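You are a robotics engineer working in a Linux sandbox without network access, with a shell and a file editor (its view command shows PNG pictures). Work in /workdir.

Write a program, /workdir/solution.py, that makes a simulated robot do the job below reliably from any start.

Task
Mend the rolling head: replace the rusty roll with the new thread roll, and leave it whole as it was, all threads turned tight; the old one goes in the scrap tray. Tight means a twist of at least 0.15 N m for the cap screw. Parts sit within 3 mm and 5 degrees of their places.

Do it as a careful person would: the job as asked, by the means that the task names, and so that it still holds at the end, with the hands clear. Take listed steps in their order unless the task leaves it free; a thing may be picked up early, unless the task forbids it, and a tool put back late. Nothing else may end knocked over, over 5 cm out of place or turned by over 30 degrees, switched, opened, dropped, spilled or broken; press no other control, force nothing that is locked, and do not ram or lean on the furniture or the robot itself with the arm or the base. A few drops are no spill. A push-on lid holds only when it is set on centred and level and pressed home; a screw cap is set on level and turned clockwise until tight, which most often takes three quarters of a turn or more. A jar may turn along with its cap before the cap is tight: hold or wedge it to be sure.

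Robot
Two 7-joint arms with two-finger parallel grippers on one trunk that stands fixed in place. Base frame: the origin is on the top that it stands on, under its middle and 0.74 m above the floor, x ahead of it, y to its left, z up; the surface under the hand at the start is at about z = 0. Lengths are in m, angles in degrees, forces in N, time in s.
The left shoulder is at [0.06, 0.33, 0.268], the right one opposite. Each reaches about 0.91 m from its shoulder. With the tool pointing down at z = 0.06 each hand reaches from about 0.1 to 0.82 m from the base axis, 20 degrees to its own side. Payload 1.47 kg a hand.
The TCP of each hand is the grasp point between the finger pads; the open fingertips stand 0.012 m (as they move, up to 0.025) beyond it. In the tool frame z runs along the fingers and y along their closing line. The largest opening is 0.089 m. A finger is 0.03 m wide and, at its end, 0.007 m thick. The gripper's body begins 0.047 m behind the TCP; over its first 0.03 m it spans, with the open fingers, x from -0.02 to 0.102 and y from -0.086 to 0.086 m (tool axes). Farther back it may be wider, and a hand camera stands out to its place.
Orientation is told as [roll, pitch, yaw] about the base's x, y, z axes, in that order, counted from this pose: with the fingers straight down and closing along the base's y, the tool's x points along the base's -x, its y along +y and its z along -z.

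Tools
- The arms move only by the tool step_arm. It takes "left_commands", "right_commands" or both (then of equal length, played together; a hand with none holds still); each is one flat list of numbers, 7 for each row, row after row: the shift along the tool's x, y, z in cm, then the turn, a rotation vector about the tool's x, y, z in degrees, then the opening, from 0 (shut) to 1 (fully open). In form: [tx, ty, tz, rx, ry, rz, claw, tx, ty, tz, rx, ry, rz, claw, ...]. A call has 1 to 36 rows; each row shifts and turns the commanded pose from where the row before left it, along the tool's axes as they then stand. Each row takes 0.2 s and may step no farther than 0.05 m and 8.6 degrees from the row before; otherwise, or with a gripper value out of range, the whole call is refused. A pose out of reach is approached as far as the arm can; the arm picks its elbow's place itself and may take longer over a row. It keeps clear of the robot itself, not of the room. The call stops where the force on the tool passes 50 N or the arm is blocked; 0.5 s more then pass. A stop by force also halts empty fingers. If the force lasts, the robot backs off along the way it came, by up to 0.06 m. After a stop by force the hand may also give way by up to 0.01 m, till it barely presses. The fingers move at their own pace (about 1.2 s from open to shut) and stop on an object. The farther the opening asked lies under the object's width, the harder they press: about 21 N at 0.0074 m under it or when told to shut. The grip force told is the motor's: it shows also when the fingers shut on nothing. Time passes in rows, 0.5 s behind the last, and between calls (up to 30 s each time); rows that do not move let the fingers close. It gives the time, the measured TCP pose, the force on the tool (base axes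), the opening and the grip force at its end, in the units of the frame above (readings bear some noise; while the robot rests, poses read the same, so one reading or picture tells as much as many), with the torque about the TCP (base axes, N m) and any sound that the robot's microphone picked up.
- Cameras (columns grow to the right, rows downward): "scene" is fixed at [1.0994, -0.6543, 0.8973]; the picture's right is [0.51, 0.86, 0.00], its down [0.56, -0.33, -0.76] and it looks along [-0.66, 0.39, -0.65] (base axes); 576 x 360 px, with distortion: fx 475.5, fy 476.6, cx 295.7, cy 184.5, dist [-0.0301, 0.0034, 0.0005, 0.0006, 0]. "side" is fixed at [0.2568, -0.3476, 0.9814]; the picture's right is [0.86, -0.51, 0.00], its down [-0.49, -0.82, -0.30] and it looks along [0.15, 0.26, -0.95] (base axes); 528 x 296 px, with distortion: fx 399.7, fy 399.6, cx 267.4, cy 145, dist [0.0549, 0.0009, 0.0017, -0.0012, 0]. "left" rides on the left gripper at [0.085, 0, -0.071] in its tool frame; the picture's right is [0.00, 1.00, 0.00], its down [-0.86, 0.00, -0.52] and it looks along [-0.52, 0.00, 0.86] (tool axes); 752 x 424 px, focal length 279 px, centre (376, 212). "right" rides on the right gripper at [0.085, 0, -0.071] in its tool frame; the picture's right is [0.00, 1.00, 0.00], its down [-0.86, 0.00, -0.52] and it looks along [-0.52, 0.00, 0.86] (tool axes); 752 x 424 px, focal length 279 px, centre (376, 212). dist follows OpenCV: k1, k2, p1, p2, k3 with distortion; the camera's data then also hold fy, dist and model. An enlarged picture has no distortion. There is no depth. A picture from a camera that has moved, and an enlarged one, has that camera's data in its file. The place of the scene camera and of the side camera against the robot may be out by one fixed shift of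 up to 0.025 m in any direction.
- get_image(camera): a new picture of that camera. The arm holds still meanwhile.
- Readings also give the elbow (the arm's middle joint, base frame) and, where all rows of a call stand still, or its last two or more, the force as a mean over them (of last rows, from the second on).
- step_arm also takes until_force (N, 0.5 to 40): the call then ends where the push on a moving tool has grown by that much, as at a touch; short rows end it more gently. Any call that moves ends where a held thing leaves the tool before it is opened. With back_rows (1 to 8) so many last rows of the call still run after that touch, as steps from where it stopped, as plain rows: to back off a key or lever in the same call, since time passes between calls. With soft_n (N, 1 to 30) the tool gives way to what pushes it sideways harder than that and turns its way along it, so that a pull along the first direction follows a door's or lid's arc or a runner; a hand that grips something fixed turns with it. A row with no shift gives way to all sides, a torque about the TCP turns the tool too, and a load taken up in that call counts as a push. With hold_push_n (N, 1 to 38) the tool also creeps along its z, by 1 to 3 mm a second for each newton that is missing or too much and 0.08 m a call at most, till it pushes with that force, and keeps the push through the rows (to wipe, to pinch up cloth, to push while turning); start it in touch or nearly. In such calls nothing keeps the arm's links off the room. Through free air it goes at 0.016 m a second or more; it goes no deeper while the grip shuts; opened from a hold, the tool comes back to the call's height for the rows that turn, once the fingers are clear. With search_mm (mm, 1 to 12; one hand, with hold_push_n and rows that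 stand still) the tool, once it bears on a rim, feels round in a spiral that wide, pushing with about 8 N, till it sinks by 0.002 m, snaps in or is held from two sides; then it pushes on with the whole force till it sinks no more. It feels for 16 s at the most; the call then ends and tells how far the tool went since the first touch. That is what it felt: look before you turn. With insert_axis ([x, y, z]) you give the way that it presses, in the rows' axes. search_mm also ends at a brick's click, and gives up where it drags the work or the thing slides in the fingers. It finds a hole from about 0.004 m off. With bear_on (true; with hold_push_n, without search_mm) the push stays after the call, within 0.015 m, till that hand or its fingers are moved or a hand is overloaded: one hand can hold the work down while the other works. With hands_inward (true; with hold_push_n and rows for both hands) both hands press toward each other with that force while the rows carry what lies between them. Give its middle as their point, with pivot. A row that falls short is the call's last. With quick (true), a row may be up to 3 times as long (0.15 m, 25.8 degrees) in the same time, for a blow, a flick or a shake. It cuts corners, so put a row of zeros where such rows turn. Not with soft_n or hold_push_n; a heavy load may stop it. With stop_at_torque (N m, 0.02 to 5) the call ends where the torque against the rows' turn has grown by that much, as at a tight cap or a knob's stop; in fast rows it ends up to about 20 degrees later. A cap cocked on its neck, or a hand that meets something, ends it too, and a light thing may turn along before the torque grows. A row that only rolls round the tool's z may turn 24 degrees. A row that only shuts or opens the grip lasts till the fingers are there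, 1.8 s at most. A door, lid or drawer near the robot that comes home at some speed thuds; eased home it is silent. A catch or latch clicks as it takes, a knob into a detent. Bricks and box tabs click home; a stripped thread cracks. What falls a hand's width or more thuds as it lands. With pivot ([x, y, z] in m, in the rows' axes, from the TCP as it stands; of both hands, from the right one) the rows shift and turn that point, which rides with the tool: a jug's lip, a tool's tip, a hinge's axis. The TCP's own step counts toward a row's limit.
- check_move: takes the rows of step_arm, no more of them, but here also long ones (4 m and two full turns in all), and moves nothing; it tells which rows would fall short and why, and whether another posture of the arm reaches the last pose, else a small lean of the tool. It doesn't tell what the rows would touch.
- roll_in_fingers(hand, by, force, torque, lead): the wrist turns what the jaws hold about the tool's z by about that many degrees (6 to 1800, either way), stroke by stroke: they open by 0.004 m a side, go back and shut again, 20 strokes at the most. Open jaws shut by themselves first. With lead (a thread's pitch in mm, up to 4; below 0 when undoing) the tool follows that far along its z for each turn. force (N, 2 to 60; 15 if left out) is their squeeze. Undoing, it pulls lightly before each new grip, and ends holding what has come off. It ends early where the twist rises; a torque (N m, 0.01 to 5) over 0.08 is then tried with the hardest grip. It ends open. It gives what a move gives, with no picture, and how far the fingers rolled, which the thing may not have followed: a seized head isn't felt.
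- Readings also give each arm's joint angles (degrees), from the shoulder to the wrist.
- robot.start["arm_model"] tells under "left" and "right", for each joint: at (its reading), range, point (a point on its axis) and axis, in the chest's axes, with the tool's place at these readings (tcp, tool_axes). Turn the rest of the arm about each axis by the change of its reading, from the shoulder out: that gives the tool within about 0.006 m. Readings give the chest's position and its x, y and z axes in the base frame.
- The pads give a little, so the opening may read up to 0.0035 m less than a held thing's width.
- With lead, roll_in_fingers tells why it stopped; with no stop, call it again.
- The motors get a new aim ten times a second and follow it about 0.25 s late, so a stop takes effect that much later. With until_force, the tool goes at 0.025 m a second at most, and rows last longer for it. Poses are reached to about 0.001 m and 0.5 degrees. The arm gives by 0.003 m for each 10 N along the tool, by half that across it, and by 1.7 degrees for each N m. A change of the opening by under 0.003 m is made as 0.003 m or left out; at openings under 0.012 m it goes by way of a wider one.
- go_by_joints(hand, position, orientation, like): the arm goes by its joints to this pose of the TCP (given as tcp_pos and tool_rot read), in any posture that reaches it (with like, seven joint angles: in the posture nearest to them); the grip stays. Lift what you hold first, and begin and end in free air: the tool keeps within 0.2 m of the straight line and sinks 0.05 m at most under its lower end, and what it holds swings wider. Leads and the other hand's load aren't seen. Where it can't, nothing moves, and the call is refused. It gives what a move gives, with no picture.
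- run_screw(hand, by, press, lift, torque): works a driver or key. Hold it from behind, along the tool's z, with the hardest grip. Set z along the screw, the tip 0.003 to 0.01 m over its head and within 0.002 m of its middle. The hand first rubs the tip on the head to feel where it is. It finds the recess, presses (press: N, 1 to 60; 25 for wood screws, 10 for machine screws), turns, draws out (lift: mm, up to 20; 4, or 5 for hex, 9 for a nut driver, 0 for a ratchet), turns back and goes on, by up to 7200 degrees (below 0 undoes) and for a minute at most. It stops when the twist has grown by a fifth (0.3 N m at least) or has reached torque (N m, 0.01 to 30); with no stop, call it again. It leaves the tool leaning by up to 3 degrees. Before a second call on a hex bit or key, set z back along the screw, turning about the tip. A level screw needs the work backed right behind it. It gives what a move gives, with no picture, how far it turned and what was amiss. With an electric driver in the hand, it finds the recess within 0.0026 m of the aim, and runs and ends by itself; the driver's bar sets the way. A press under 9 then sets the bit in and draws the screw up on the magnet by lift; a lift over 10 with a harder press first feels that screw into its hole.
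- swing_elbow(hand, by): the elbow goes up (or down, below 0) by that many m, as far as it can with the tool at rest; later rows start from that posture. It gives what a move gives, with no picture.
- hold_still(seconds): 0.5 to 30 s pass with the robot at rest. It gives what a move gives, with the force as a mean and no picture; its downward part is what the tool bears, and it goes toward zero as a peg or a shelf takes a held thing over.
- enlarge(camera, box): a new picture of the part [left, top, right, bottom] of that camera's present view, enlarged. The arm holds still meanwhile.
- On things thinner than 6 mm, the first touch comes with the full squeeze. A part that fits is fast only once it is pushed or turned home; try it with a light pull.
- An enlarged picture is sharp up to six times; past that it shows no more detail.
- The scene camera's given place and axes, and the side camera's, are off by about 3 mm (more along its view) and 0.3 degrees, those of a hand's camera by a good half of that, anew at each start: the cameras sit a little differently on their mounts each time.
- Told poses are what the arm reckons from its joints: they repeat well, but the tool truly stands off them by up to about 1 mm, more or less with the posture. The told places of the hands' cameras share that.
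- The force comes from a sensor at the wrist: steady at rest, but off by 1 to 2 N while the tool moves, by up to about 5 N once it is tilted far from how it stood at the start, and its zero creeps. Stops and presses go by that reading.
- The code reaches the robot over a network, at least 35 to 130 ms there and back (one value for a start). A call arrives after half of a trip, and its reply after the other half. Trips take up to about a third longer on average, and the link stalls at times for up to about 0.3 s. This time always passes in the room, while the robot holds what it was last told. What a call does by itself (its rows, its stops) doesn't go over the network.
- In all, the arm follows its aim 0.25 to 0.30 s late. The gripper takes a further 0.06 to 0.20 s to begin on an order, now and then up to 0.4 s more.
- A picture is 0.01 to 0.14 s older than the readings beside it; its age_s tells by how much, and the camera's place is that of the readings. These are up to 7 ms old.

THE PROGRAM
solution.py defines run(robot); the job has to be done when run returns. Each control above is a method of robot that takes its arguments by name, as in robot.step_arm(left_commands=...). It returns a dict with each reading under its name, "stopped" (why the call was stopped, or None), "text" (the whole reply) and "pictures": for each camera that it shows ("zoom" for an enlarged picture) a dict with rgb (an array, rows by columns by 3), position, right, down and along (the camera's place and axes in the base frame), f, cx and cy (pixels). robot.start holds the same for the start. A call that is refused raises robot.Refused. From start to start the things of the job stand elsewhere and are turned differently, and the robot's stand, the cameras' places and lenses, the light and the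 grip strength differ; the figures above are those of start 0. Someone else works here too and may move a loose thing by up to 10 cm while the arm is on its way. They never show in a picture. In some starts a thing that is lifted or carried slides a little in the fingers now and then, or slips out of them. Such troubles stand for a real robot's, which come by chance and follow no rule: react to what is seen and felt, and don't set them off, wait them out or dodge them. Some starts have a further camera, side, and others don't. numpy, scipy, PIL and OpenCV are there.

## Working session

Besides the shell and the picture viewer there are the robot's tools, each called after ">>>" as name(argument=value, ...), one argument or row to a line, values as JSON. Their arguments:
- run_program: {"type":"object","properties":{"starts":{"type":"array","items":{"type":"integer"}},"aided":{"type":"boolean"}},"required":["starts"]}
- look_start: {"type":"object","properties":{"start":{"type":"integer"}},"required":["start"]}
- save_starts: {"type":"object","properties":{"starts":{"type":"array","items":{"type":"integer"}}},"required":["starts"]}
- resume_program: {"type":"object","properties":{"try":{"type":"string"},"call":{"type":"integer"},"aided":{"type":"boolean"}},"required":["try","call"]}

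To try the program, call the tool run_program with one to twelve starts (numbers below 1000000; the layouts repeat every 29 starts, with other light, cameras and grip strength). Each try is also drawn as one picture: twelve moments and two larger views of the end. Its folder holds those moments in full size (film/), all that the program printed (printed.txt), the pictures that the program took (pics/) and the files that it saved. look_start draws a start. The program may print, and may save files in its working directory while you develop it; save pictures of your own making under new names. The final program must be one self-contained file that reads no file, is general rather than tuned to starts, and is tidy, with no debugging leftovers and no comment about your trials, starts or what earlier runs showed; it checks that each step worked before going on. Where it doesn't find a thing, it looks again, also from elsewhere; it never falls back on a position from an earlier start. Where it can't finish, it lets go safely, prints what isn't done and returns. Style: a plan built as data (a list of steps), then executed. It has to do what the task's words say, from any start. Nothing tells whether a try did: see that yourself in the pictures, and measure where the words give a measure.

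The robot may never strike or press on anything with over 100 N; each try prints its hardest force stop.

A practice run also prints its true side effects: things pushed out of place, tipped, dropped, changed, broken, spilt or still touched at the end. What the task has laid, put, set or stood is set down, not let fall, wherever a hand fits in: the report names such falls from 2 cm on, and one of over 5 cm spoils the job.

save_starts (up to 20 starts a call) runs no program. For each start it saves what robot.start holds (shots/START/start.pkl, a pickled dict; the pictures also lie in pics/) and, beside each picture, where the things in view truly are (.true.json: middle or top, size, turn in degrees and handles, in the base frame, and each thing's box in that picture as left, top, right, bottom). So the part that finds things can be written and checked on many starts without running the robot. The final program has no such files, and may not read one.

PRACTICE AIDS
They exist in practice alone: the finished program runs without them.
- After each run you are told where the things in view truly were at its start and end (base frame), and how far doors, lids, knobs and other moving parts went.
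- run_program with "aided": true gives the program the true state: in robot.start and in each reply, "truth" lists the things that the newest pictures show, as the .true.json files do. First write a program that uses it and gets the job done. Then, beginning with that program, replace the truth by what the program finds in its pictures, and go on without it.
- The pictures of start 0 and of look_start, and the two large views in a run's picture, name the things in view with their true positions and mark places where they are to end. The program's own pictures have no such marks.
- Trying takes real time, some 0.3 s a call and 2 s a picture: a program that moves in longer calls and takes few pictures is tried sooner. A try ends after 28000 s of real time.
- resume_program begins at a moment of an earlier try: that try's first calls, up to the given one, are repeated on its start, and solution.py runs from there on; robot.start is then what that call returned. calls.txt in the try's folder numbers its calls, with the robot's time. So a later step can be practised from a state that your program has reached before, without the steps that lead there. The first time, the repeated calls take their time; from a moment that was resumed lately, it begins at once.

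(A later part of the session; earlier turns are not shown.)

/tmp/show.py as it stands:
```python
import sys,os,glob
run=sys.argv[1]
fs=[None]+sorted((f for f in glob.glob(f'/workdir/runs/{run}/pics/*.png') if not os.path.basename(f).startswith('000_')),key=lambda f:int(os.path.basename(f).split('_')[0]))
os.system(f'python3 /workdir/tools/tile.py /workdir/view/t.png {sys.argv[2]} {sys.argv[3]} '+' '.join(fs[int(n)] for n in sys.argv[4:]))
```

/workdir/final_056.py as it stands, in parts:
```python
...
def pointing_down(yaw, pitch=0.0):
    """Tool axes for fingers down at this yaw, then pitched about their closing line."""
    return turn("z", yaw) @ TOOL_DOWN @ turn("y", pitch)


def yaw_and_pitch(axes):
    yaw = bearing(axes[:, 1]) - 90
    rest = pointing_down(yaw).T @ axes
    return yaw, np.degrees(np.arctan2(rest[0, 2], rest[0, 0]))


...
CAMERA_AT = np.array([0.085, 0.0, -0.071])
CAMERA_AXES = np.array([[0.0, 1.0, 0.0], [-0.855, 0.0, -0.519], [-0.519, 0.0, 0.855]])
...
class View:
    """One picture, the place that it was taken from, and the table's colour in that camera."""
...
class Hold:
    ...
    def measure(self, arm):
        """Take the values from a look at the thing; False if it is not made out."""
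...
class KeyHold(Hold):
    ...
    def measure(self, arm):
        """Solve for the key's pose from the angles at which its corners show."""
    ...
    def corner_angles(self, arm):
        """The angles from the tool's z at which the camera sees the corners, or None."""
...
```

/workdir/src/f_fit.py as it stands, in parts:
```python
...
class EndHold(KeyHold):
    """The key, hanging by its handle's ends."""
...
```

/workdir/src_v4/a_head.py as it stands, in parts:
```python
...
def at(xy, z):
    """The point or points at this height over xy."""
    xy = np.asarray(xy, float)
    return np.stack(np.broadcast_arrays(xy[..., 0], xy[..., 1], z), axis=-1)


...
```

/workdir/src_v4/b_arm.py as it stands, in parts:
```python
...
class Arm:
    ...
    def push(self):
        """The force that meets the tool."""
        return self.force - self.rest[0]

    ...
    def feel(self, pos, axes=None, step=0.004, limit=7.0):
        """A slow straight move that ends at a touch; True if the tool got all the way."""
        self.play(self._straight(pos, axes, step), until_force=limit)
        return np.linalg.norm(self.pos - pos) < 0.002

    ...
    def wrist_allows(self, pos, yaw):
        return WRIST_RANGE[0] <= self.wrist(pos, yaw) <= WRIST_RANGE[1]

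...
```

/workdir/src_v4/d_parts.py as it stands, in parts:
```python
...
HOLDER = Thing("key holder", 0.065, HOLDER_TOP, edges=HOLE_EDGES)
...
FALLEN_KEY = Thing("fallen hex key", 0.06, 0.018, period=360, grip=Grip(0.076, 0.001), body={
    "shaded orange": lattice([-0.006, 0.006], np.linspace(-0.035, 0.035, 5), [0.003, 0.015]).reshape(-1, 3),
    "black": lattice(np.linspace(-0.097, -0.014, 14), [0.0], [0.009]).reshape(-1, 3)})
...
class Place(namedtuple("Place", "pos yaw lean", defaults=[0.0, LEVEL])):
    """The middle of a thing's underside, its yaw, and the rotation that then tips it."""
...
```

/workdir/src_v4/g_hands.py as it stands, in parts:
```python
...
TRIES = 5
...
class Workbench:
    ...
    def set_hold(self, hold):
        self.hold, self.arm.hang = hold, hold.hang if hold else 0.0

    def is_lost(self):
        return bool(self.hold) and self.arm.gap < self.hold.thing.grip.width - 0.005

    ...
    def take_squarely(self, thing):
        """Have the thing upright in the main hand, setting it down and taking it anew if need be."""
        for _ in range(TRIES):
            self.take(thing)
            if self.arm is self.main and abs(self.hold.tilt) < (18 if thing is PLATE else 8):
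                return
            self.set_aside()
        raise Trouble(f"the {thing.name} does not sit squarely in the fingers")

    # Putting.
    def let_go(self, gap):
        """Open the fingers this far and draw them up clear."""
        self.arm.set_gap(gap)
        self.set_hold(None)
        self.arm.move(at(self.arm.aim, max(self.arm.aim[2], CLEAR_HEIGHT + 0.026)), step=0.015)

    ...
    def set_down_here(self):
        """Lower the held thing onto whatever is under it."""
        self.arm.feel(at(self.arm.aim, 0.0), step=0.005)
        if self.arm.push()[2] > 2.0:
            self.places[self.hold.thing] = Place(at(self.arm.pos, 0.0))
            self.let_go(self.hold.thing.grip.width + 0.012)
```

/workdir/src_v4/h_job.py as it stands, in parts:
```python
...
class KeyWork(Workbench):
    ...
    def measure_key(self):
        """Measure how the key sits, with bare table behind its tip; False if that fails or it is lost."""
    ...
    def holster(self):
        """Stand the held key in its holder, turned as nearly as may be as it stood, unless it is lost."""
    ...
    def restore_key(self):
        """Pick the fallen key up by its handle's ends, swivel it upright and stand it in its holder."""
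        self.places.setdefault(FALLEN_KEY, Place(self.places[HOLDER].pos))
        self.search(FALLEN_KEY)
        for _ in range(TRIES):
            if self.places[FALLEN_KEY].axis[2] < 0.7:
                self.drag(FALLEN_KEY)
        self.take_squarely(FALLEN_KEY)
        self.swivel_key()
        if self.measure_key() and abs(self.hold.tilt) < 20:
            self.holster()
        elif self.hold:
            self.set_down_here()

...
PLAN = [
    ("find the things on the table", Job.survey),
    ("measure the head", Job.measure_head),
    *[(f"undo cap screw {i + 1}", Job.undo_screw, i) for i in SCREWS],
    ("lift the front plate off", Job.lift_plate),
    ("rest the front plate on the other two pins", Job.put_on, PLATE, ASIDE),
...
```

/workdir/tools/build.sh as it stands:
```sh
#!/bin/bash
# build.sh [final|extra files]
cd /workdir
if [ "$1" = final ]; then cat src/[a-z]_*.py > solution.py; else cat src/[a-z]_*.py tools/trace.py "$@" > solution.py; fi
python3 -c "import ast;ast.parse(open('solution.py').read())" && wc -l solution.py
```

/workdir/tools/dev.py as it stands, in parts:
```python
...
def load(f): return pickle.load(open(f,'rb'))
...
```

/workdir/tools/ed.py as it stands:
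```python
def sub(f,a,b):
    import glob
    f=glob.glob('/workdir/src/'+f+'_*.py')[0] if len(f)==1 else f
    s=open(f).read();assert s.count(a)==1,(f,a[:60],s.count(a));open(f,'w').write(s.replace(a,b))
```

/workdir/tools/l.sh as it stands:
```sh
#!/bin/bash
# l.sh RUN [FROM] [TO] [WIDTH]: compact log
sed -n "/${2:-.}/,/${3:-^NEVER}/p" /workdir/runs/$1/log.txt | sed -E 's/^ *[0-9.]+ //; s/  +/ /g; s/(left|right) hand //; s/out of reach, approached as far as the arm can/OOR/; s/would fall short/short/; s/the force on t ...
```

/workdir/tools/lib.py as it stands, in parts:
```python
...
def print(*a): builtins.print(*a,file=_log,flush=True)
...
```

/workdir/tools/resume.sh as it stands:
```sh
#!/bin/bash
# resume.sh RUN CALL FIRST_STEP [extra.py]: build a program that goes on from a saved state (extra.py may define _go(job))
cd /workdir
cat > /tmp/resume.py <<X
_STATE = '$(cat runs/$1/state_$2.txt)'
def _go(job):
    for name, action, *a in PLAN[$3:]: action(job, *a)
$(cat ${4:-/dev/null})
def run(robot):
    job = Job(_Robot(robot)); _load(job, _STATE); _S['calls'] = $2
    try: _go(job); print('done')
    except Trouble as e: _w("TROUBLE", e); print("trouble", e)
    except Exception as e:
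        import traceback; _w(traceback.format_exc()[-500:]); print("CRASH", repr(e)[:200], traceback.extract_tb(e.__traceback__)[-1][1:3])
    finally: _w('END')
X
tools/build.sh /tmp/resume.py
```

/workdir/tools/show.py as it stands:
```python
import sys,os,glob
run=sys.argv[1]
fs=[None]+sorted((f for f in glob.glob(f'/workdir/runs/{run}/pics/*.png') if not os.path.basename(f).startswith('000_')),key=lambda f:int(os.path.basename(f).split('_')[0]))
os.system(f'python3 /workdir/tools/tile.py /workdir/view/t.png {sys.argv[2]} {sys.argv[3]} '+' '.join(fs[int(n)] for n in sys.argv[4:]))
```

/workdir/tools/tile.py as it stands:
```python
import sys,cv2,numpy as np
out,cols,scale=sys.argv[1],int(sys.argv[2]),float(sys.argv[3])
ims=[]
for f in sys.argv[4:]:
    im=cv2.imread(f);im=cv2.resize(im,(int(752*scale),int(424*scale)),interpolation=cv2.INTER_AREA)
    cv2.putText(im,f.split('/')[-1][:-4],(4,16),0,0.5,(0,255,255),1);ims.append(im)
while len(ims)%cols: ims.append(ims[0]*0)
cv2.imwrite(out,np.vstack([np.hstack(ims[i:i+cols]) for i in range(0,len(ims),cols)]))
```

View /workdir/runs/056_start1015/film.png

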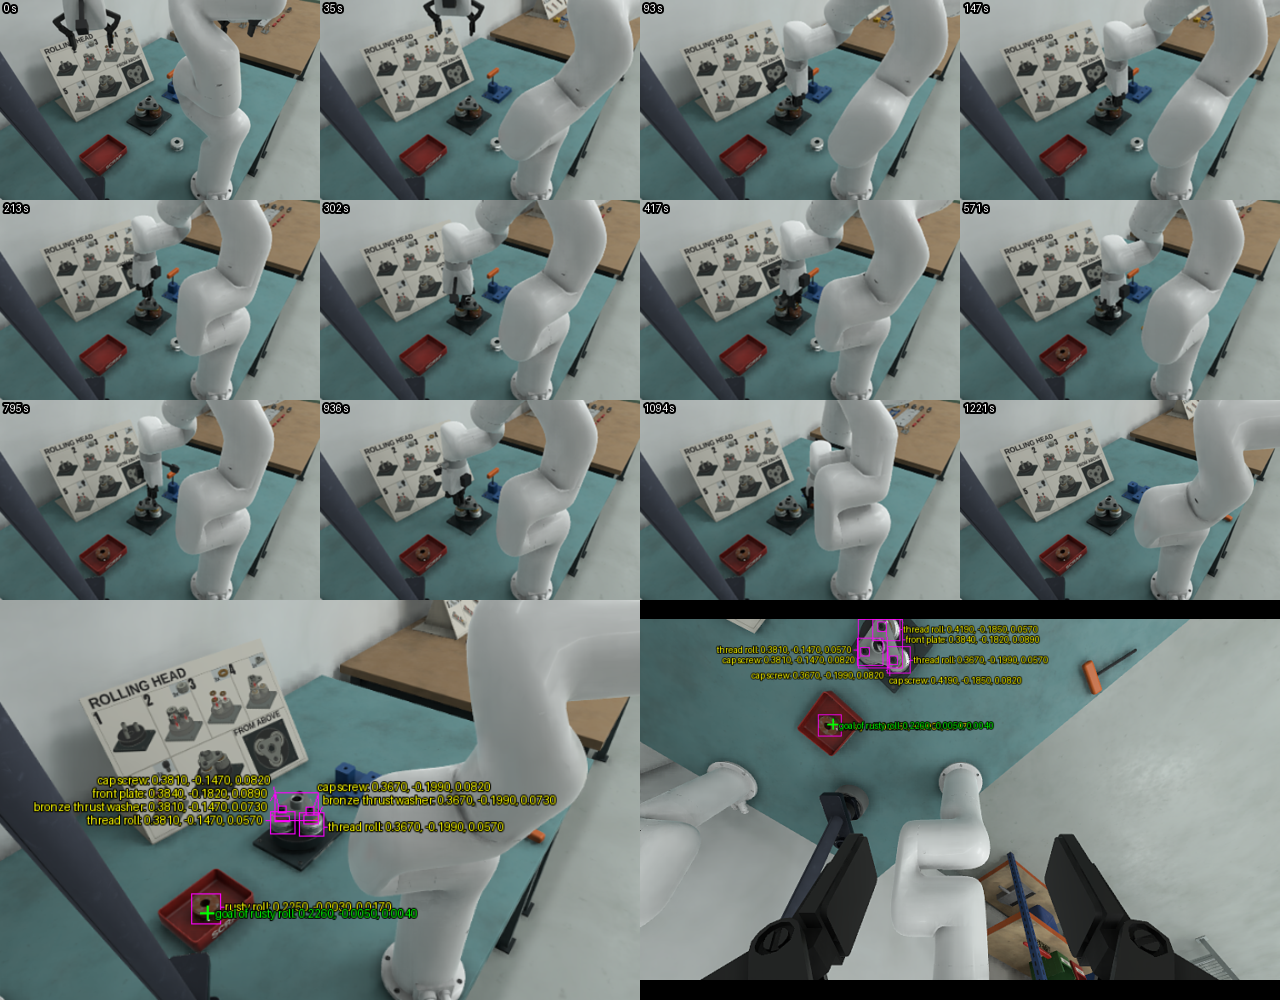

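```bash
cd /workdir && grep -n -i -E "thud|left the tool" runs/056_start1015/calls.txt | cut -c1-200 | head; sed -n '420,470p' runs/056_start1015/calls.txt | cut -c1-140; ls runs/056_start1015/pics | grep png | tail -40 | tr '\n' ' '; ls runs/056_start1013/pics | grep png | tail -8 | tr '\n' ' '
```

```text
420 1022.9 s step_arm
421 1023.0 s get_image
422 1024.1 s step_arm
423 1026.8 s step_arm
424 1028.2 s step_arm
425 1030.8 s step_arm
426 1031.0 s check_move
427 1032.4 s step_arm
428 1034.0 s step_arm
429 1034.2 s enlarge
430 1037.9 s step_arm
431 1039.5 s step_arm
432 1041.0 s step_arm
433 1041.1 s check_move
434 1044.5 s step_arm
435 1044.8 s get_image
436 1046.5 s step_arm
437 1051.4 s step_arm
438 1051.4 s get_image
439 1054.5 s step_arm
440 1054.6 s get_image
441 1057.6 s step_arm
442 1057.7 s get_image
443 1060.8 s step_arm
444 1061.9 s swing_elbow
445 1061.9 s get_image
446 1068.8 s step_arm
447 1069.9 s swing_elbow
448 1071.7 s step_arm
449 1071.8 s enlarge
450 1075.7 s step_arm
451 1075.7 s enlarge
452 1079.6 s step_arm
453 1079.7 s enlarge
454 1082.2 s check_move
455 1087.3 s step_arm
456 1088.1 s step_arm
457 1090.0 s step_arm
458 1092.2 s step_arm
459 1094.3 s step_arm
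460 1095.7 s step_arm
461 1095.8 s check_move
462 1095.9 s check_move
463 1095.9 s check_move
464 1096.0 s check_move
465 1096.1 s check_move
466 1098.4 s step_arm
467 1101.6 s step_arm
468 1103.5 s step_arm
469 1106.3 s step_arm
470 1110.6 s step_arm
318_zoom.png 326_zoom.png 338_zoom.png 341_zoom.png 349_zoom.png 351_zoom.png 388_zoom.png 390_zoom.png 427_zoom.png 429_zoom.png 465_zoom.png 469_right.png 473_right.png 481_zoom.png 488_right.png 491_right.png 493_right.png 495_right.png 498_right.png 502_zoom.png 504_zoom.png 506_zoom.png 529_zoom.png 534_right.png 537_right.png 539_right.png 541_right.png 543_right.png 547_zoom.png 550_zoom.png 552_zoom.png 555_zoom.png 557_zoom.png 559_zoom.png 562_zoom.png 564_zoom.png 566_zoom.png 569_zoom.png 571_zoom.png 573_zoom.png 452_zoom.png 485_zoom.png 489_zoom.png 498_right.png 501_zoom.png 503_zoom.png 505_zoom.png 507_zoom.png 
```

```bash
cd /workdir && sed -n '470,530p' runs/056_start1015/calls.txt | awk '{printf "%s %s %s; ", $1,$2,$4}'; python3 tools/show.py 056_start1015 4 0.42 481 488 491 493 495 498 502 504 506 529 534 537 539 541 543 547 550 552 555 557
```

```text
470 1110.6 step_arm; 471 1112.6 step_arm; 472 1112.7 check_move; 473 1114.0 step_arm; 474 1115.0 step_arm; 475 1115.1 enlarge; 476 1122.0 step_arm; 477 1122.1 check_move; 478 1123.7 step_arm; 479 1125.0 step_arm; 480 1125.0 get_image; 481 1126.4 step_arm; 482 1129.8 step_arm; 483 1129.9 get_image; 484 1133.0 step_arm; 485 1133.0 get_image; 486 1136.1 step_arm; 487 1136.2 get_image; 488 1139.3 step_arm; 489 1139.4 get_image; 490 1145.0 step_arm; 491 1148.5 step_arm; 492 1149.9 swing_elbow; 493 1150.0 enlarge; 494 1153.8 step_arm; 495 1153.9 enlarge; 496 1157.8 step_arm; 497 1157.8 enlarge; 498 1161.2 step_arm; 499 1162.3 step_arm; 500 1162.3 enlarge; 501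 1166.2 step_arm; 502 1166.3 enlarge; 503 1170.1 step_arm; 504 1170.2 enlarge; 505 1173.2 step_arm; 506 1174.2 step_arm; 507 1174.3 enlarge; 508 1178.2 step_arm; 509 1178.2 enlarge; 510 1182.2 step_arm; 511 1182.2 enlarge; 512 1185.0 step_arm; 513 1186.3 step_arm; 514 1186.4 enlarge; 515 1190.3 step_arm; 516 1190.3 enlarge; 517 1194.2 step_arm; 518 1194.3 enlarge; 519 1196.7 check_move; 520 1203.8 step_arm; 521 1205.9 step_arm; 522 1207.7 step_arm; 523 1209.4 step_arm; 524 1210.4 step_arm; 525 1211.9 step_arm; 526 1213.7 step_arm; 527 1219.2 step_arm; 528 1220.9 step_arm; Traceback (most recent call last):
  File "/workdir/tools/show.py", line 4, in <module>
    os.system(f'python3 /workdir/tools/tile.py /workdir/view/t.png {sys.argv[2]} {sys.argv[3]} '+' '.join(fs[int(n)] for n in sys.argv[4:]))
                                                                                                 ~~~~~~~~^^^^^^^^^^^^^^^^^^^^^^^^^^^^^^^^^^
  File "/workdir/tools/show.py", line 4, in <genexpr>
    os.system(f'python3 /workdir/tools/tile.py /workdir/view/t.png {sys.argv[2]} {sys.argv[3]} '+' '.join(fs[int(n)] for n in sys.argv[4:]))
                                                                                                          ~~^^^^^^^^
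IndexError: list index out of range
```

View /workdir/view/t.png

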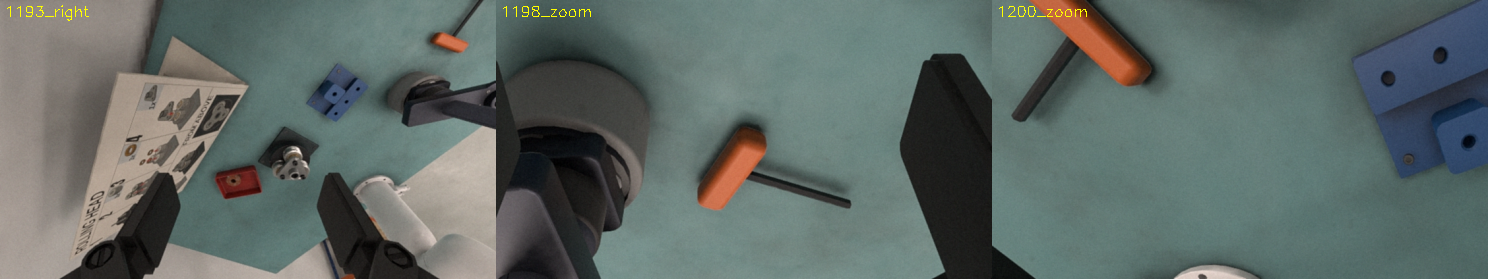

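```bash
cd /workdir/runs/056_start1015/pics && python3 /workdir/tools/tile.py /workdir/view/t.png 5 0.4 $(for n in 481 488 491 493 495 498 502 504 506 529 534 537 539 541 543 547 550 552 555 557 559 562 564 566 569 571 573; do ls ${n}_*.png; done)
```

```text
(no output)
```

View /workdir/view/t.png

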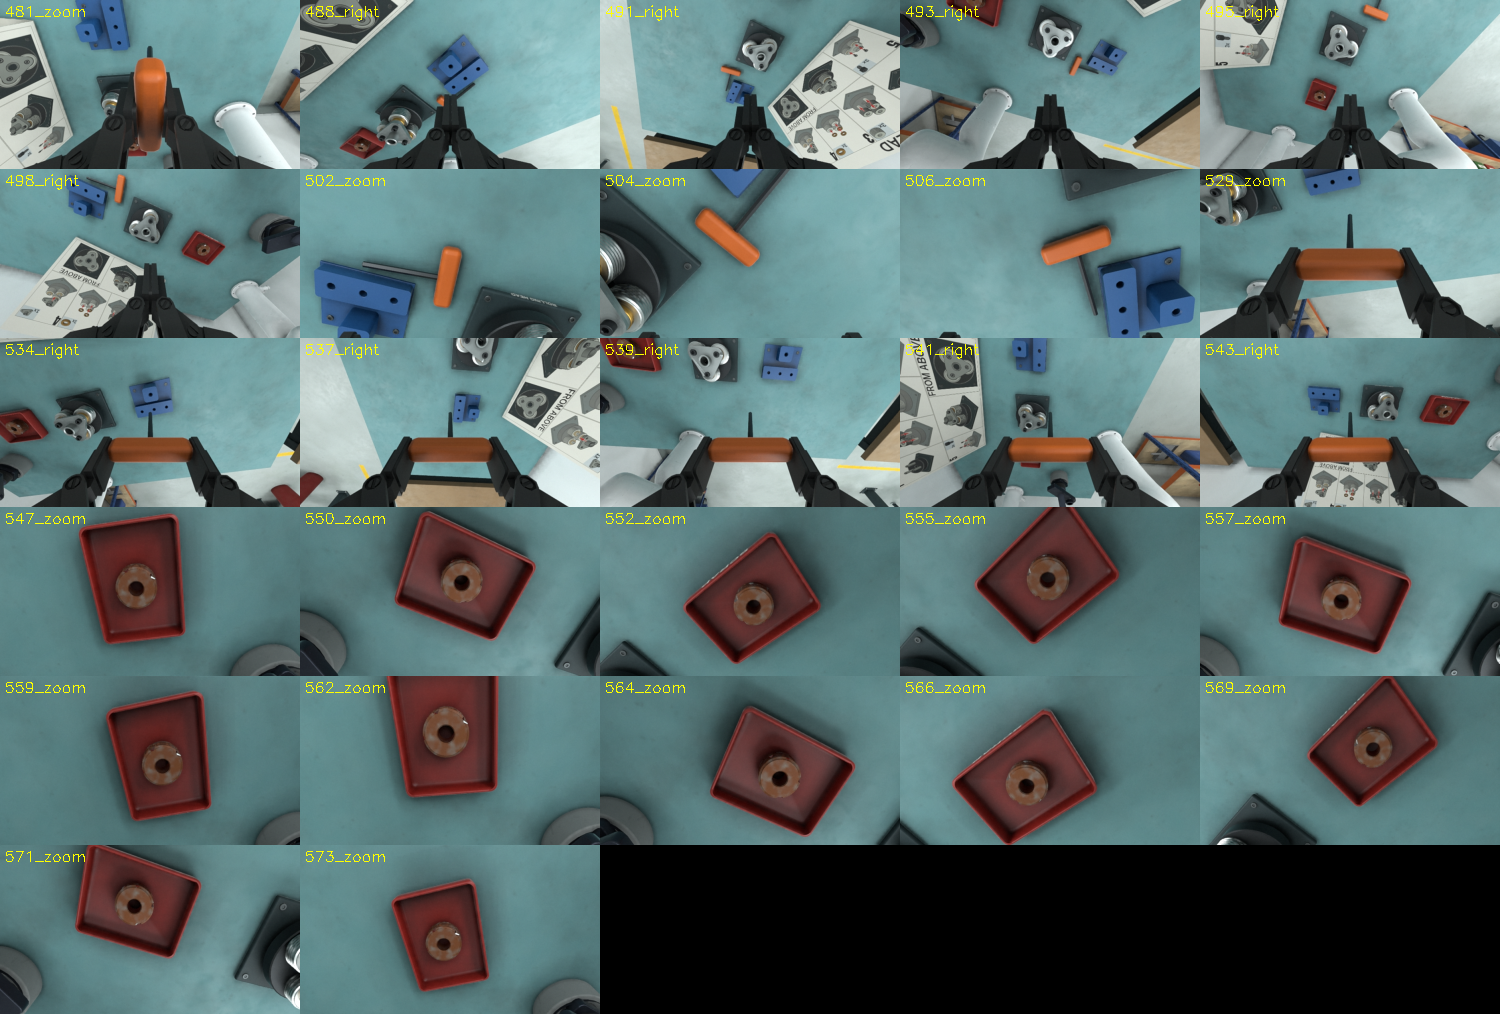

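```bash
cd /workdir && tools/build.sh
```

```text
2087 solution.py
```

>>> run_program(
  starts=[1015],
)

```text
start 1015: the program ran to its end; ended at 1086 s after 477 calls; force stops 0; side effects: none; picture: runs/057_start1015/film.png
truly, at the start (base frame, m): thread roll middle [0.233, -0.257, 0.013], turned 141.0 degrees; bronze thrust washer middle [0.367, -0.199, 0.073], turned -45.0 degrees; thread roll middle [0.419, -0.185, 0.057], turned -45.0 degrees; bronze thrust washer middle [0.419, -0.185, 0.073], turned -45.0 degrees; thread roll middle [0.381, -0.147, 0.057], turned -45.0 degrees; bronze thrust washer middle [0.381, -0.147, 0.073], turned -45.0 degrees; front plate middle [0.383, -0.182, 0.089], turned -45.0 degrees; cap screw middle [0.367, -0.199, 0.082], turned -45.0 degrees; cap screw middle [0.419, -0.185, 0.082], turned -45.0 degrees; cap screw middle [0.381, -0.147, 0.082], turned -45.0 degrees; rusty roll middle [0.367, -0.199, 0.057], turned -45.0 degrees; scrap tray top [0.226, -0.005, 0.004], turned -47.0 degrees; tee handled hex key middle [0.555, -0.301, 0.058], turned -45.0 degrees; scrap tray middle [0.226, -0.005, 0.015], turned -47.0 degrees; leaflet middle [0.615, -0.003, 0.133], turned -54.0 degrees
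truly, at the end (base frame, m): thread roll middle [0.367, -0.199, 0.057], turned 38.0 degrees; bronze thrust washer middle [0.367, -0.198, 0.073], turned -44.0 degrees; thread roll middle [0.419, -0.185, 0.057], turned -45.0 degrees; bronze thrust washer middle [0.419, -0.185, 0.073], turned -45.0 degrees; thread roll middle [0.381, -0.147, 0.057], turned -45.0 degrees; bronze thrust washer middle [0.381, -0.147, 0.073], turned -45.0 degrees; front plate middle [0.383, -0.182, 0.089], turned -45.0 degrees; cap screw middle [0.367, -0.199, 0.082], turned -21.0 degrees; cap screw middle [0.419, -0.185, 0.082], turned -12.0 degrees; cap screw middle [0.381, -0.147, 0.082], turned -12.0 degrees; rusty roll middle [0.226, -0.004, 0.017], turned -47.0 degrees; scrap tray top [0.226, -0.005, 0.004], turned -47.0 degrees
The rolling head is mended.
```

```bash
cd /workdir && grep -n "def _load" -A14 tools/trace.py; grep -n "def _save" -B1 -A12 tools/trace.py; ls runs/057_start1015 | tr '\n' ' '; grep "==" runs/057_start1015/log.txt | tail -7; cat runs/056_start1015/pics/529_zoom.json
```

```text
103:def _load(job, text):
104-    st = _pk.loads(_zl.decompress(_b64.b64decode(text)))
105-    job.places = {_THINGS[n]: Place(p, y, LEVEL if l is None else l) for n, (p, y, l) in st['places'].items()}
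106-    job.room = Room.__new__(Room); job.room.places = job.places
107-    job.room.maps = [(CELL * ndimage.distance_transform_edt(np.unpackbits(st['room'].get(z, st['room'][0.07] if z < 0.2 else np.packbits(cv2.fillConvexPoly(np.zeros(MAP.shape[:2]), cv2.convexHull(cv2.findNonZero(np.unpackbits(st['room'][0.0])[:MAP[..., 0].size].reshape(MAP.shape[:2]))), 1) > 0)))[:MAP[..., 0].size].reshape(MAP.shape[:2]))).astype(np.float32) for z in Room.LEVELS]
108-    job.main, job.arm = (next(a for a in job.arms if a.side == st[k]) for k in ('main', 'arm')); job.key_yaw = st['key_yaw']
109-    job.hold = st['hold'] and globals()[st['hold'][0]](_THINGS[st['hold'][1]], st['hold'][2])
110-    for a, d in zip(job.arms, st['arms']): a.__dict__.update(d)
111-def _step(name, action):
112-    def g(job, *a):
113-        _w('==', name); _save(job); return action(job, *a)
114-    return g
115-PLAN[:] = [(s[0], _step(s[0], s[1]), *s[2:]) for s in PLAN]
116-_run = run
117-def run(robot):
95-_THINGS = {t.name: t for t in (HEAD, TRAY, HOLDER, KEY, FALLEN_KEY, PLATE, WASHER, RUSTY_ROLL, NEW_ROLL)}
96:def _save(job):
97-    if job.room is None: return
98-    st = dict(places={t.name: (p.pos, p.yaw, None if p.is_level else p.lean) for t, p in job.places.items()},
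99-              room={z: np.packbits(m > 0) for z, m in zip(Room.LEVELS, job.room.maps)}, main=job.main.side, arm=job.arm.side, key_yaw=job.key_yaw,
100-              hold=job.hold and (type(job.hold).__name__, job.hold.thing.name, job.hold.values),
101-              arms=[{k: getattr(a, k) for k in ('aim', 'aim_axes', 'claw', 'rest', 'hang', 'parked', 'camera_at', 'table_colour')} for a in job.arms])
102-    open('state_%d.txt' % _S['calls'], 'w').write(_b64.b64encode(_zl.compress(_pk.dumps(st))).decode())
103-def _load(job, text):
104-    st = _pk.loads(_zl.decompress(_b64.b64decode(text)))
105-    job.places = {_THINGS[n]: Place(p, y, LEVEL if l is None else l) for n, (p, y, l) in st['places'].items()}
106-    job.room = Room.__new__(Room); job.room.places = job.places
107-    job.room.maps = [(CELL * ndimage.distance_transform_edt(np.unpackbits(st['room'].get(z, st['room'][0.07] if z < 0.2 else np.packbits(cv2.fillConvexPoly(np.zeros(MAP.shape[:2]), cv2.convexHull(cv2.findNonZero(np.unpackbits(st['room'][0.0])[:MAP[..., 0].size].reshape(MAP.shape[:2]))), 1) > 0)))[:MAP[..., 0].size].reshape(MAP.shape[:2]))).astype(np.float32) for z in Room.LEVELS]
108-    job.main, job.arm = (next(a for a in job.arms if a.side == st[k]) for k in ('main', 'arm')); job.key_yaw = st['key_yaw']
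calls.txt film film.png log.txt pics printed.txt solution.py state_121.txt state_130.txt state_145.txt state_164.txt state_198.txt state_22.txt state_254.txt state_280.txt state_302.txt state_31.txt state_333.txt state_369.txt state_405.txt state_430.txt state_440.txt state_449.txt state_465.txt state_474.txt state_61.txt state_91.txt  862.1 #369  == spin cap screw 3 in
 985.4 #405  == tighten cap screw 1
1021.4 #430  == tighten cap screw 2
1038.2 #440  == tighten cap screw 3
1054.8 #449  == put the hex key back
1074.2 #465  == inspect the head
1081.0 #474  == draw the hand back
{"position": [0.5986, -0.3299, 0.3183], "right": [0.5415, -0.8407, -0.0015], "down": [-0.7192, -0.4641, 0.5171], "along": [-0.4355, -0.2789, -0.8559], "f": 359.0, "cx": 374.7, "cy": 151.0, "age_s": 0.023}
```

View /workdir/runs/056_start1015/pics/529_zoom.png

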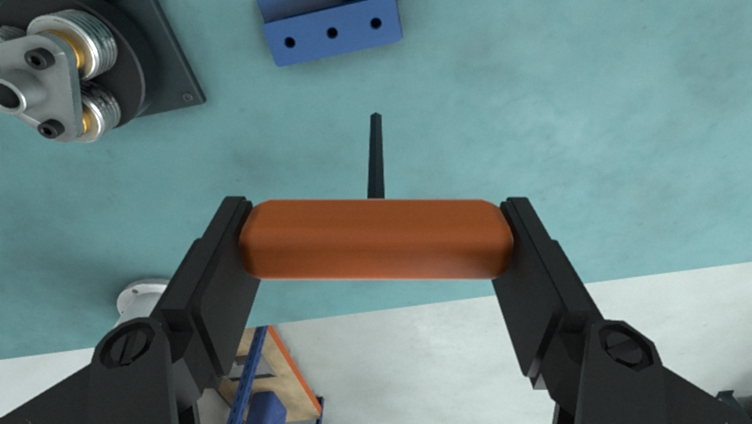

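```bash
cd /workdir && cat > /tmp/x.py <<'E'
def _go(job):
    for a in job.arms: a.aim, a.aim_axes = a.pos, a.axes
    job.arm.claw = 0.0; job.arm.rest = job.arm.force, job.arm.moment
    job.key_yaw = -45.0 if job.arm.wrist_allows(job.places[HOLDER].pos, -45.0) else 135.0
    job.set_hold(EndHold(FALLEN_KEY, np.array([0, 0, 0.009, 0, 90.0])))
    ok = job.measure_key(); _w('M', ok, job.hold and job.hold.values)
    if ok and abs(job.hold.tilt) < 20: job.holster()
    elif job.hold: job.set_down_here()
E
tools/resume.sh 057_start1015 405 15 /tmp/x.py
```

```text
2105 solution.py
```

>>> resume_program(
  try="056_start1015",
  call=471,
)

```text
start 1015: the program ran to its end; ended at 1129 s after 15 calls; force stops 0; side effects: none; picture: runs/058_start1015/film.png
truly, at the start (base frame, m): thread roll middle [0.233, -0.257, 0.013], turned 141.0 degrees; bronze thrust washer middle [0.367, -0.199, 0.073], turned -45.0 degrees; thread roll middle [0.419, -0.185, 0.057], turned -45.0 degrees; bronze thrust washer middle [0.419, -0.185, 0.073], turned -45.0 degrees; thread roll middle [0.381, -0.147, 0.057], turned -45.0 degrees; bronze thrust washer middle [0.381, -0.147, 0.073], turned -45.0 degrees; front plate middle [0.383, -0.182, 0.089], turned -45.0 degrees; cap screw middle [0.367, -0.199, 0.082], turned -45.0 degrees; cap screw middle [0.419, -0.185, 0.082], turned -45.0 degrees; cap screw middle [0.381, -0.147, 0.082], turned -45.0 degrees; rusty roll middle [0.367, -0.199, 0.057], turned -45.0 degrees; scrap tray top [0.226, -0.005, 0.004], turned -47.0 degrees; tee handled hex key middle [0.555, -0.301, 0.058], turned -45.0 degrees; scrap tray middle [0.226, -0.005, 0.015], turned -47.0 degrees; leaflet middle [0.615, -0.003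, 0.133], turned -54.0 degrees
truly, at the end (base frame, m): thread roll middle [0.367, -0.199, 0.057], turned 38.0 degrees; bronze thrust washer middle [0.367, -0.199, 0.073], turned -45.0 degrees; thread roll middle [0.419, -0.185, 0.057], turned -45.0 degrees; bronze thrust washer middle [0.419, -0.185, 0.073], turned -45.0 degrees; thread roll middle [0.381, -0.147, 0.057], turned -45.0 degrees; bronze thrust washer middle [0.381, -0.147, 0.073], turned -45.0 degrees; front plate middle [0.384, -0.182, 0.089], turned -45.0 degrees; cap screw middle [0.367, -0.199, 0.082], turned -6.0 degrees; cap screw middle [0.419, -0.185, 0.082], turned -7.0 degrees; cap screw middle [0.381, -0.147, 0.082], turned -12.0 degrees; rusty roll middle [0.225, -0.003, 0.017], turned -47.0 degrees; scrap tray top [0.226, -0.005, 0.004], turned -47.0 degrees; tee handled hex key middle [0.556, -0.3, 0.058], turned 135.0 degrees; leaflet middle [0.615, -0.003, 0.133], turned -54.0 degrees
done
```

```bash
cd /workdir && cut -c1-170 runs/058_start1015/log.txt | tail -14; python3 - <<'E'
import json,numpy as np,cv2,types,sys
src=open('/workdir/final_056.py').read()
exec(src)
j=json.load(open('/workdir/runs/056_start1015/pics/529_zoom.json'))
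j['rgb']=cv2.imread('/workdir/runs/056_start1015/pics/529_zoom.png')[...,::-1].copy()
import pickle,zlib,base64
st=pickle.loads(zlib.decompress(base64.b64decode(open('/workdir/runs/057_start1015/state_405.txt').read())))
a=[x for x in st['arms']][1]
ax=np.array([j['right'],j['down'],j['along']]).T@CAMERA_AXES
u,_,vt=np.linalg.svd(ax); ax=u@vt
y,p=yaw_and_pitch(ax); ax=pointing_down(y,0)
pos=np.array(j['position'])-ax@CAMERA_AT
arm=types.SimpleNamespace(pos=pos,axes=ax,camera_at=a['camera_at'])
arm.look_closely=lambda *x: View(j,pos+ax@a['camera_at'],a['table_colour'])
for init in ([0,0,0.009,0,90.],[0.004,0,0.009,0,90.],[-0.004,0,0.012,0,90.]):
    h=EndHold(FALLEN_KEY,np.array(init)); print(h.corner_angles(arm),h.measure(arm),h.values, pos, y,p)
E
```

```text
1115.2 #409  measure  -> True fallen hex key [6.2 0.0 6.1 -4.9 90.0] q0.00 pic1
1115.2 #409  M True [ 6.23164205e-03  0.00000000e+00  6.06129018e-03 -4.86656605e+00
  9.00000000e+01]
1115.2 #409  > holster 
1116.3 #412   measure  -> True fallen hex key [5.7 0.0 6.4 -4.8 90.0] q0.00 pic2
1119.5 #416   fit_standing key_holder,[554.2 -302.2 0.0],0.008 -> P([555.7 -301.8 0.0],0.0) q0.54 pic3 
1124.6 #418   feel [551.3 -306.3 106.9] miss [-0.1 0.4 1.4] dF [-2.7 -2.3  4.5] gap 76.0 elb -0.00
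1128.2 #420  END
[10.85 38.81 50.63] True [4.64636772e-03 0.00000000e+00 6.37206728e-03 2.61818687e+01
 9.00000000e+01] [ 0.52713859 -0.37592463  0.2473    ] -147.21649177206294 0.11922909141388342
[10.85 38.81 50.63] True [4.64636772e-03 0.00000000e+00 6.37206728e-03 2.61818687e+01
 9.00000000e+01] [ 0.52713859 -0.37592463  0.2473    ] -147.21649177206294 0.11922909141388342
[10.85 38.81 50.63] True [4.64636772e-03 0.00000000e+00 6.37206728e-03 2.61818687e+01
 9.00000000e+01] [ 0.52713859 -0.37592463  0.2473    ] -147.21649177206294 0.11922909141388342
```

```bash
cd /workdir && python3 - <<'E'
exec(open('tools/ed.py').read())
sub('h', '''abs(self.hold.tilt) < 20:''', '''abs(self.hold.tilt) < 40:''')
sub('g', '''        self.arm.feel(at(self.arm.aim, 0.0), step=0.005)
        if self.arm.push()[2] > 2.0:
            self.places[self.hold.thing] = Place(at(self.arm.pos, 0.0))
            self.let_go(self.hold.thing.grip.width + 0.012)
''', '''        for _ in range(TRIES):
            self.arm.feel(at(self.arm.aim, 0.0), step=0.005)
            if self.arm.push()[2] > 2.0 or self.is_lost():
                break
        self.places[self.hold.thing] = Place(at(self.arm.pos, 0.0))
        self.let_go(self.hold.thing.grip.width + 0.012)
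''')
E
cat > /tmp/x.py <<'E'
def _go(job):
    for a in job.arms: a.aim, a.aim_axes = a.pos, a.axes
    job.arm.claw = 0.0; job.arm.rest = job.arm.force, job.arm.moment
    job.key_yaw = -45.0 if job.arm.wrist_allows(job.places[HOLDER].pos, -45.0) else 135.0
    job.set_hold(EndHold(FALLEN_KEY, np.array([0, 0, 0.009, 0, 90.0])))
    ok = job.measure_key(); _w('M', ok, job.hold and job.hold.values)
    if MODE == 0: job.holster()
    elif job.hold: job.set_down_here()
    for name, action, *a in PLAN[15:]: action(job, *a)
MODE = 0
E
tools/resume.sh 057_start1015 405 15 /tmp/x.py
```

```text
2109 solution.py
```

>>> resume_program(
  try="056_start1015",
  call=475,
)

```text
start 1015: the program ran to its end; ended at 1211 s after 63 calls; force stops 0; side effects: none; picture: runs/059_start1015/film.png
truly, at the start (base frame, m): thread roll middle [0.233, -0.257, 0.013], turned 141.0 degrees; bronze thrust washer middle [0.367, -0.199, 0.073], turned -45.0 degrees; thread roll middle [0.419, -0.185, 0.057], turned -45.0 degrees; bronze thrust washer middle [0.419, -0.185, 0.073], turned -45.0 degrees; thread roll middle [0.381, -0.147, 0.057], turned -45.0 degrees; bronze thrust washer middle [0.381, -0.147, 0.073], turned -45.0 degrees; front plate middle [0.383, -0.182, 0.089], turned -45.0 degrees; cap screw middle [0.367, -0.199, 0.082], turned -45.0 degrees; cap screw middle [0.419, -0.185, 0.082], turned -45.0 degrees; cap screw middle [0.381, -0.147, 0.082], turned -45.0 degrees; rusty roll middle [0.367, -0.199, 0.057], turned -45.0 degrees; scrap tray top [0.226, -0.005, 0.004], turned -47.0 degrees; tee handled hex key middle [0.555, -0.301, 0.058], turned -45.0 degrees; scrap tray middle [0.226, -0.005, 0.015], turned -47.0 degrees; leaflet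 middle [0.615, -0.003, 0.133], turned -54.0 degrees
truly, at the end (base frame, m): thread roll middle [0.367, -0.199, 0.057], turned 38.0 degrees; bronze thrust washer middle [0.367, -0.199, 0.073], turned -45.0 degrees; thread roll middle [0.419, -0.185, 0.057], turned -45.0 degrees; thread roll middle [0.381, -0.147, 0.057], turned -45.0 degrees; bronze thrust washer middle [0.381, -0.147, 0.073], turned -45.0 degrees; front plate middle [0.384, -0.182, 0.089], turned -45.0 degrees; cap screw middle [0.367, -0.199, 0.082], turned -6.0 degrees; cap screw middle [0.419, -0.185, 0.082], turned -7.0 degrees; cap screw middle [0.381, -0.147, 0.082], turned -12.0 degrees; rusty roll middle [0.225, -0.003, 0.017], turned -47.0 degrees; scrap tray top [0.226, -0.005, 0.004], turned -47.0 degrees; tee handled hex key middle [0.786, -0.545, 0.009], turned -3.0 degrees
trouble the fallen hex key is out of reach
```

```bash
cd /workdir && tools/l.sh 059_start1015 . NEVER 170 | cut -c1-170 | grep -v check_move | head -40; ls runs/059_start1015/pics | grep png | tr '\n' ' '
```

```text
#408 measure -> True fallen hex key [5.9 0.0 6.5 -4.8 90.0] q0.00 pic1
#408 M True [ 5.86775341e-03 0.00000000e+00 6.50449787e-03 -4.77788137e+00
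 9.00000000e+01]
#408 > holster 
#411 measure -> True fallen hex key [6.0 0.0 6.3 -4.8 90.0] q0.00 pic2
#415 fit_standing key_holder,[554.2 -302.2 0.0],0.008 -> P([555.8 -301.8 0.0],0.0) q0.52 pic3 
#417 feel [551.2 -306.4 106.7] miss [0.2 -0.1 1.6] dF [-1.1 0.2 3.3] gap 76.0 elb -0.00
#419 == tighten cap screw 1
#419 > take_key 
#423 fit_oblong hex_key,[554.2 -302.2 180.0] -> P([555.6 -301.4 0.0],136.1) 
#427 fit_oblong hex_key,[555.6 -301.4 0.0] -> P([555.0 -301.2 0.0],135.4) 
#429 feel [555.0 -301.2 99.0] miss [0.6 -0.3 -0.3] dF [-0.1 0. 0. ] gap 40.4 elb 0.01
#431 feel [555.0 -301.2 149.0] miss [0.2 -0.3 0.4] dF [ 0.1 -0.1 -0.9] gap 17.6 elb 0.00
#435 measure -> True hex key [0.1 0.0 -4.1 0.1 0.0] q0.52 pic6
#435 > try_key 0,-1,0
#436 ! step_arm heard: thud, thud, thud | stopped in row 7 (right hand): the held thing left the tool
#438 feel [367.2 -199.3 234.9] miss [-0.0 0.3 -0.5] dF [-0.2 0.2 -0.3] gap 0.0 elb -0.01
#438 try_key -> False 
#438 > take_key 
#441 fit_oblong hex_key,[555.6 -301.4 180.0] -> None 
#441 > restore_key 
#451 leads (_,_,_,_),fallen_hex_key -> ([210.0 -10.0 25.0],[756.0 -498.0 15.0],[734.0 -480.0 35.0],[712.0 -462.0 55.0]) 
#459 fit_lying (_,_,_),fallen_hex_key,[210.0 -10.0 25.0] -> None q0.21 pic14 
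#459 examine -> False 
#468 fit_lying (_,_,_),fallen_hex_key,[756.0 -498.0 15.0] -> P([788.3 -503.9 0.0],88.6) q0.49 pic17 
#468 > drag fallen_hex_key
#468 TROUBLE the fallen hex key is out of reach
#468 END
531_zoom.png 534_zoom.png 537_zoom.png 541_zoom.png 549_right.png 553_right.png 561_zoom.png 567_right.png 570_right.png 572_right.png 575_right.png 578_right.png 582_zoom.png 584_zoom.png 586_zoom.png 589_zoom.png 592_zoom.png 595_zoom.png 
```

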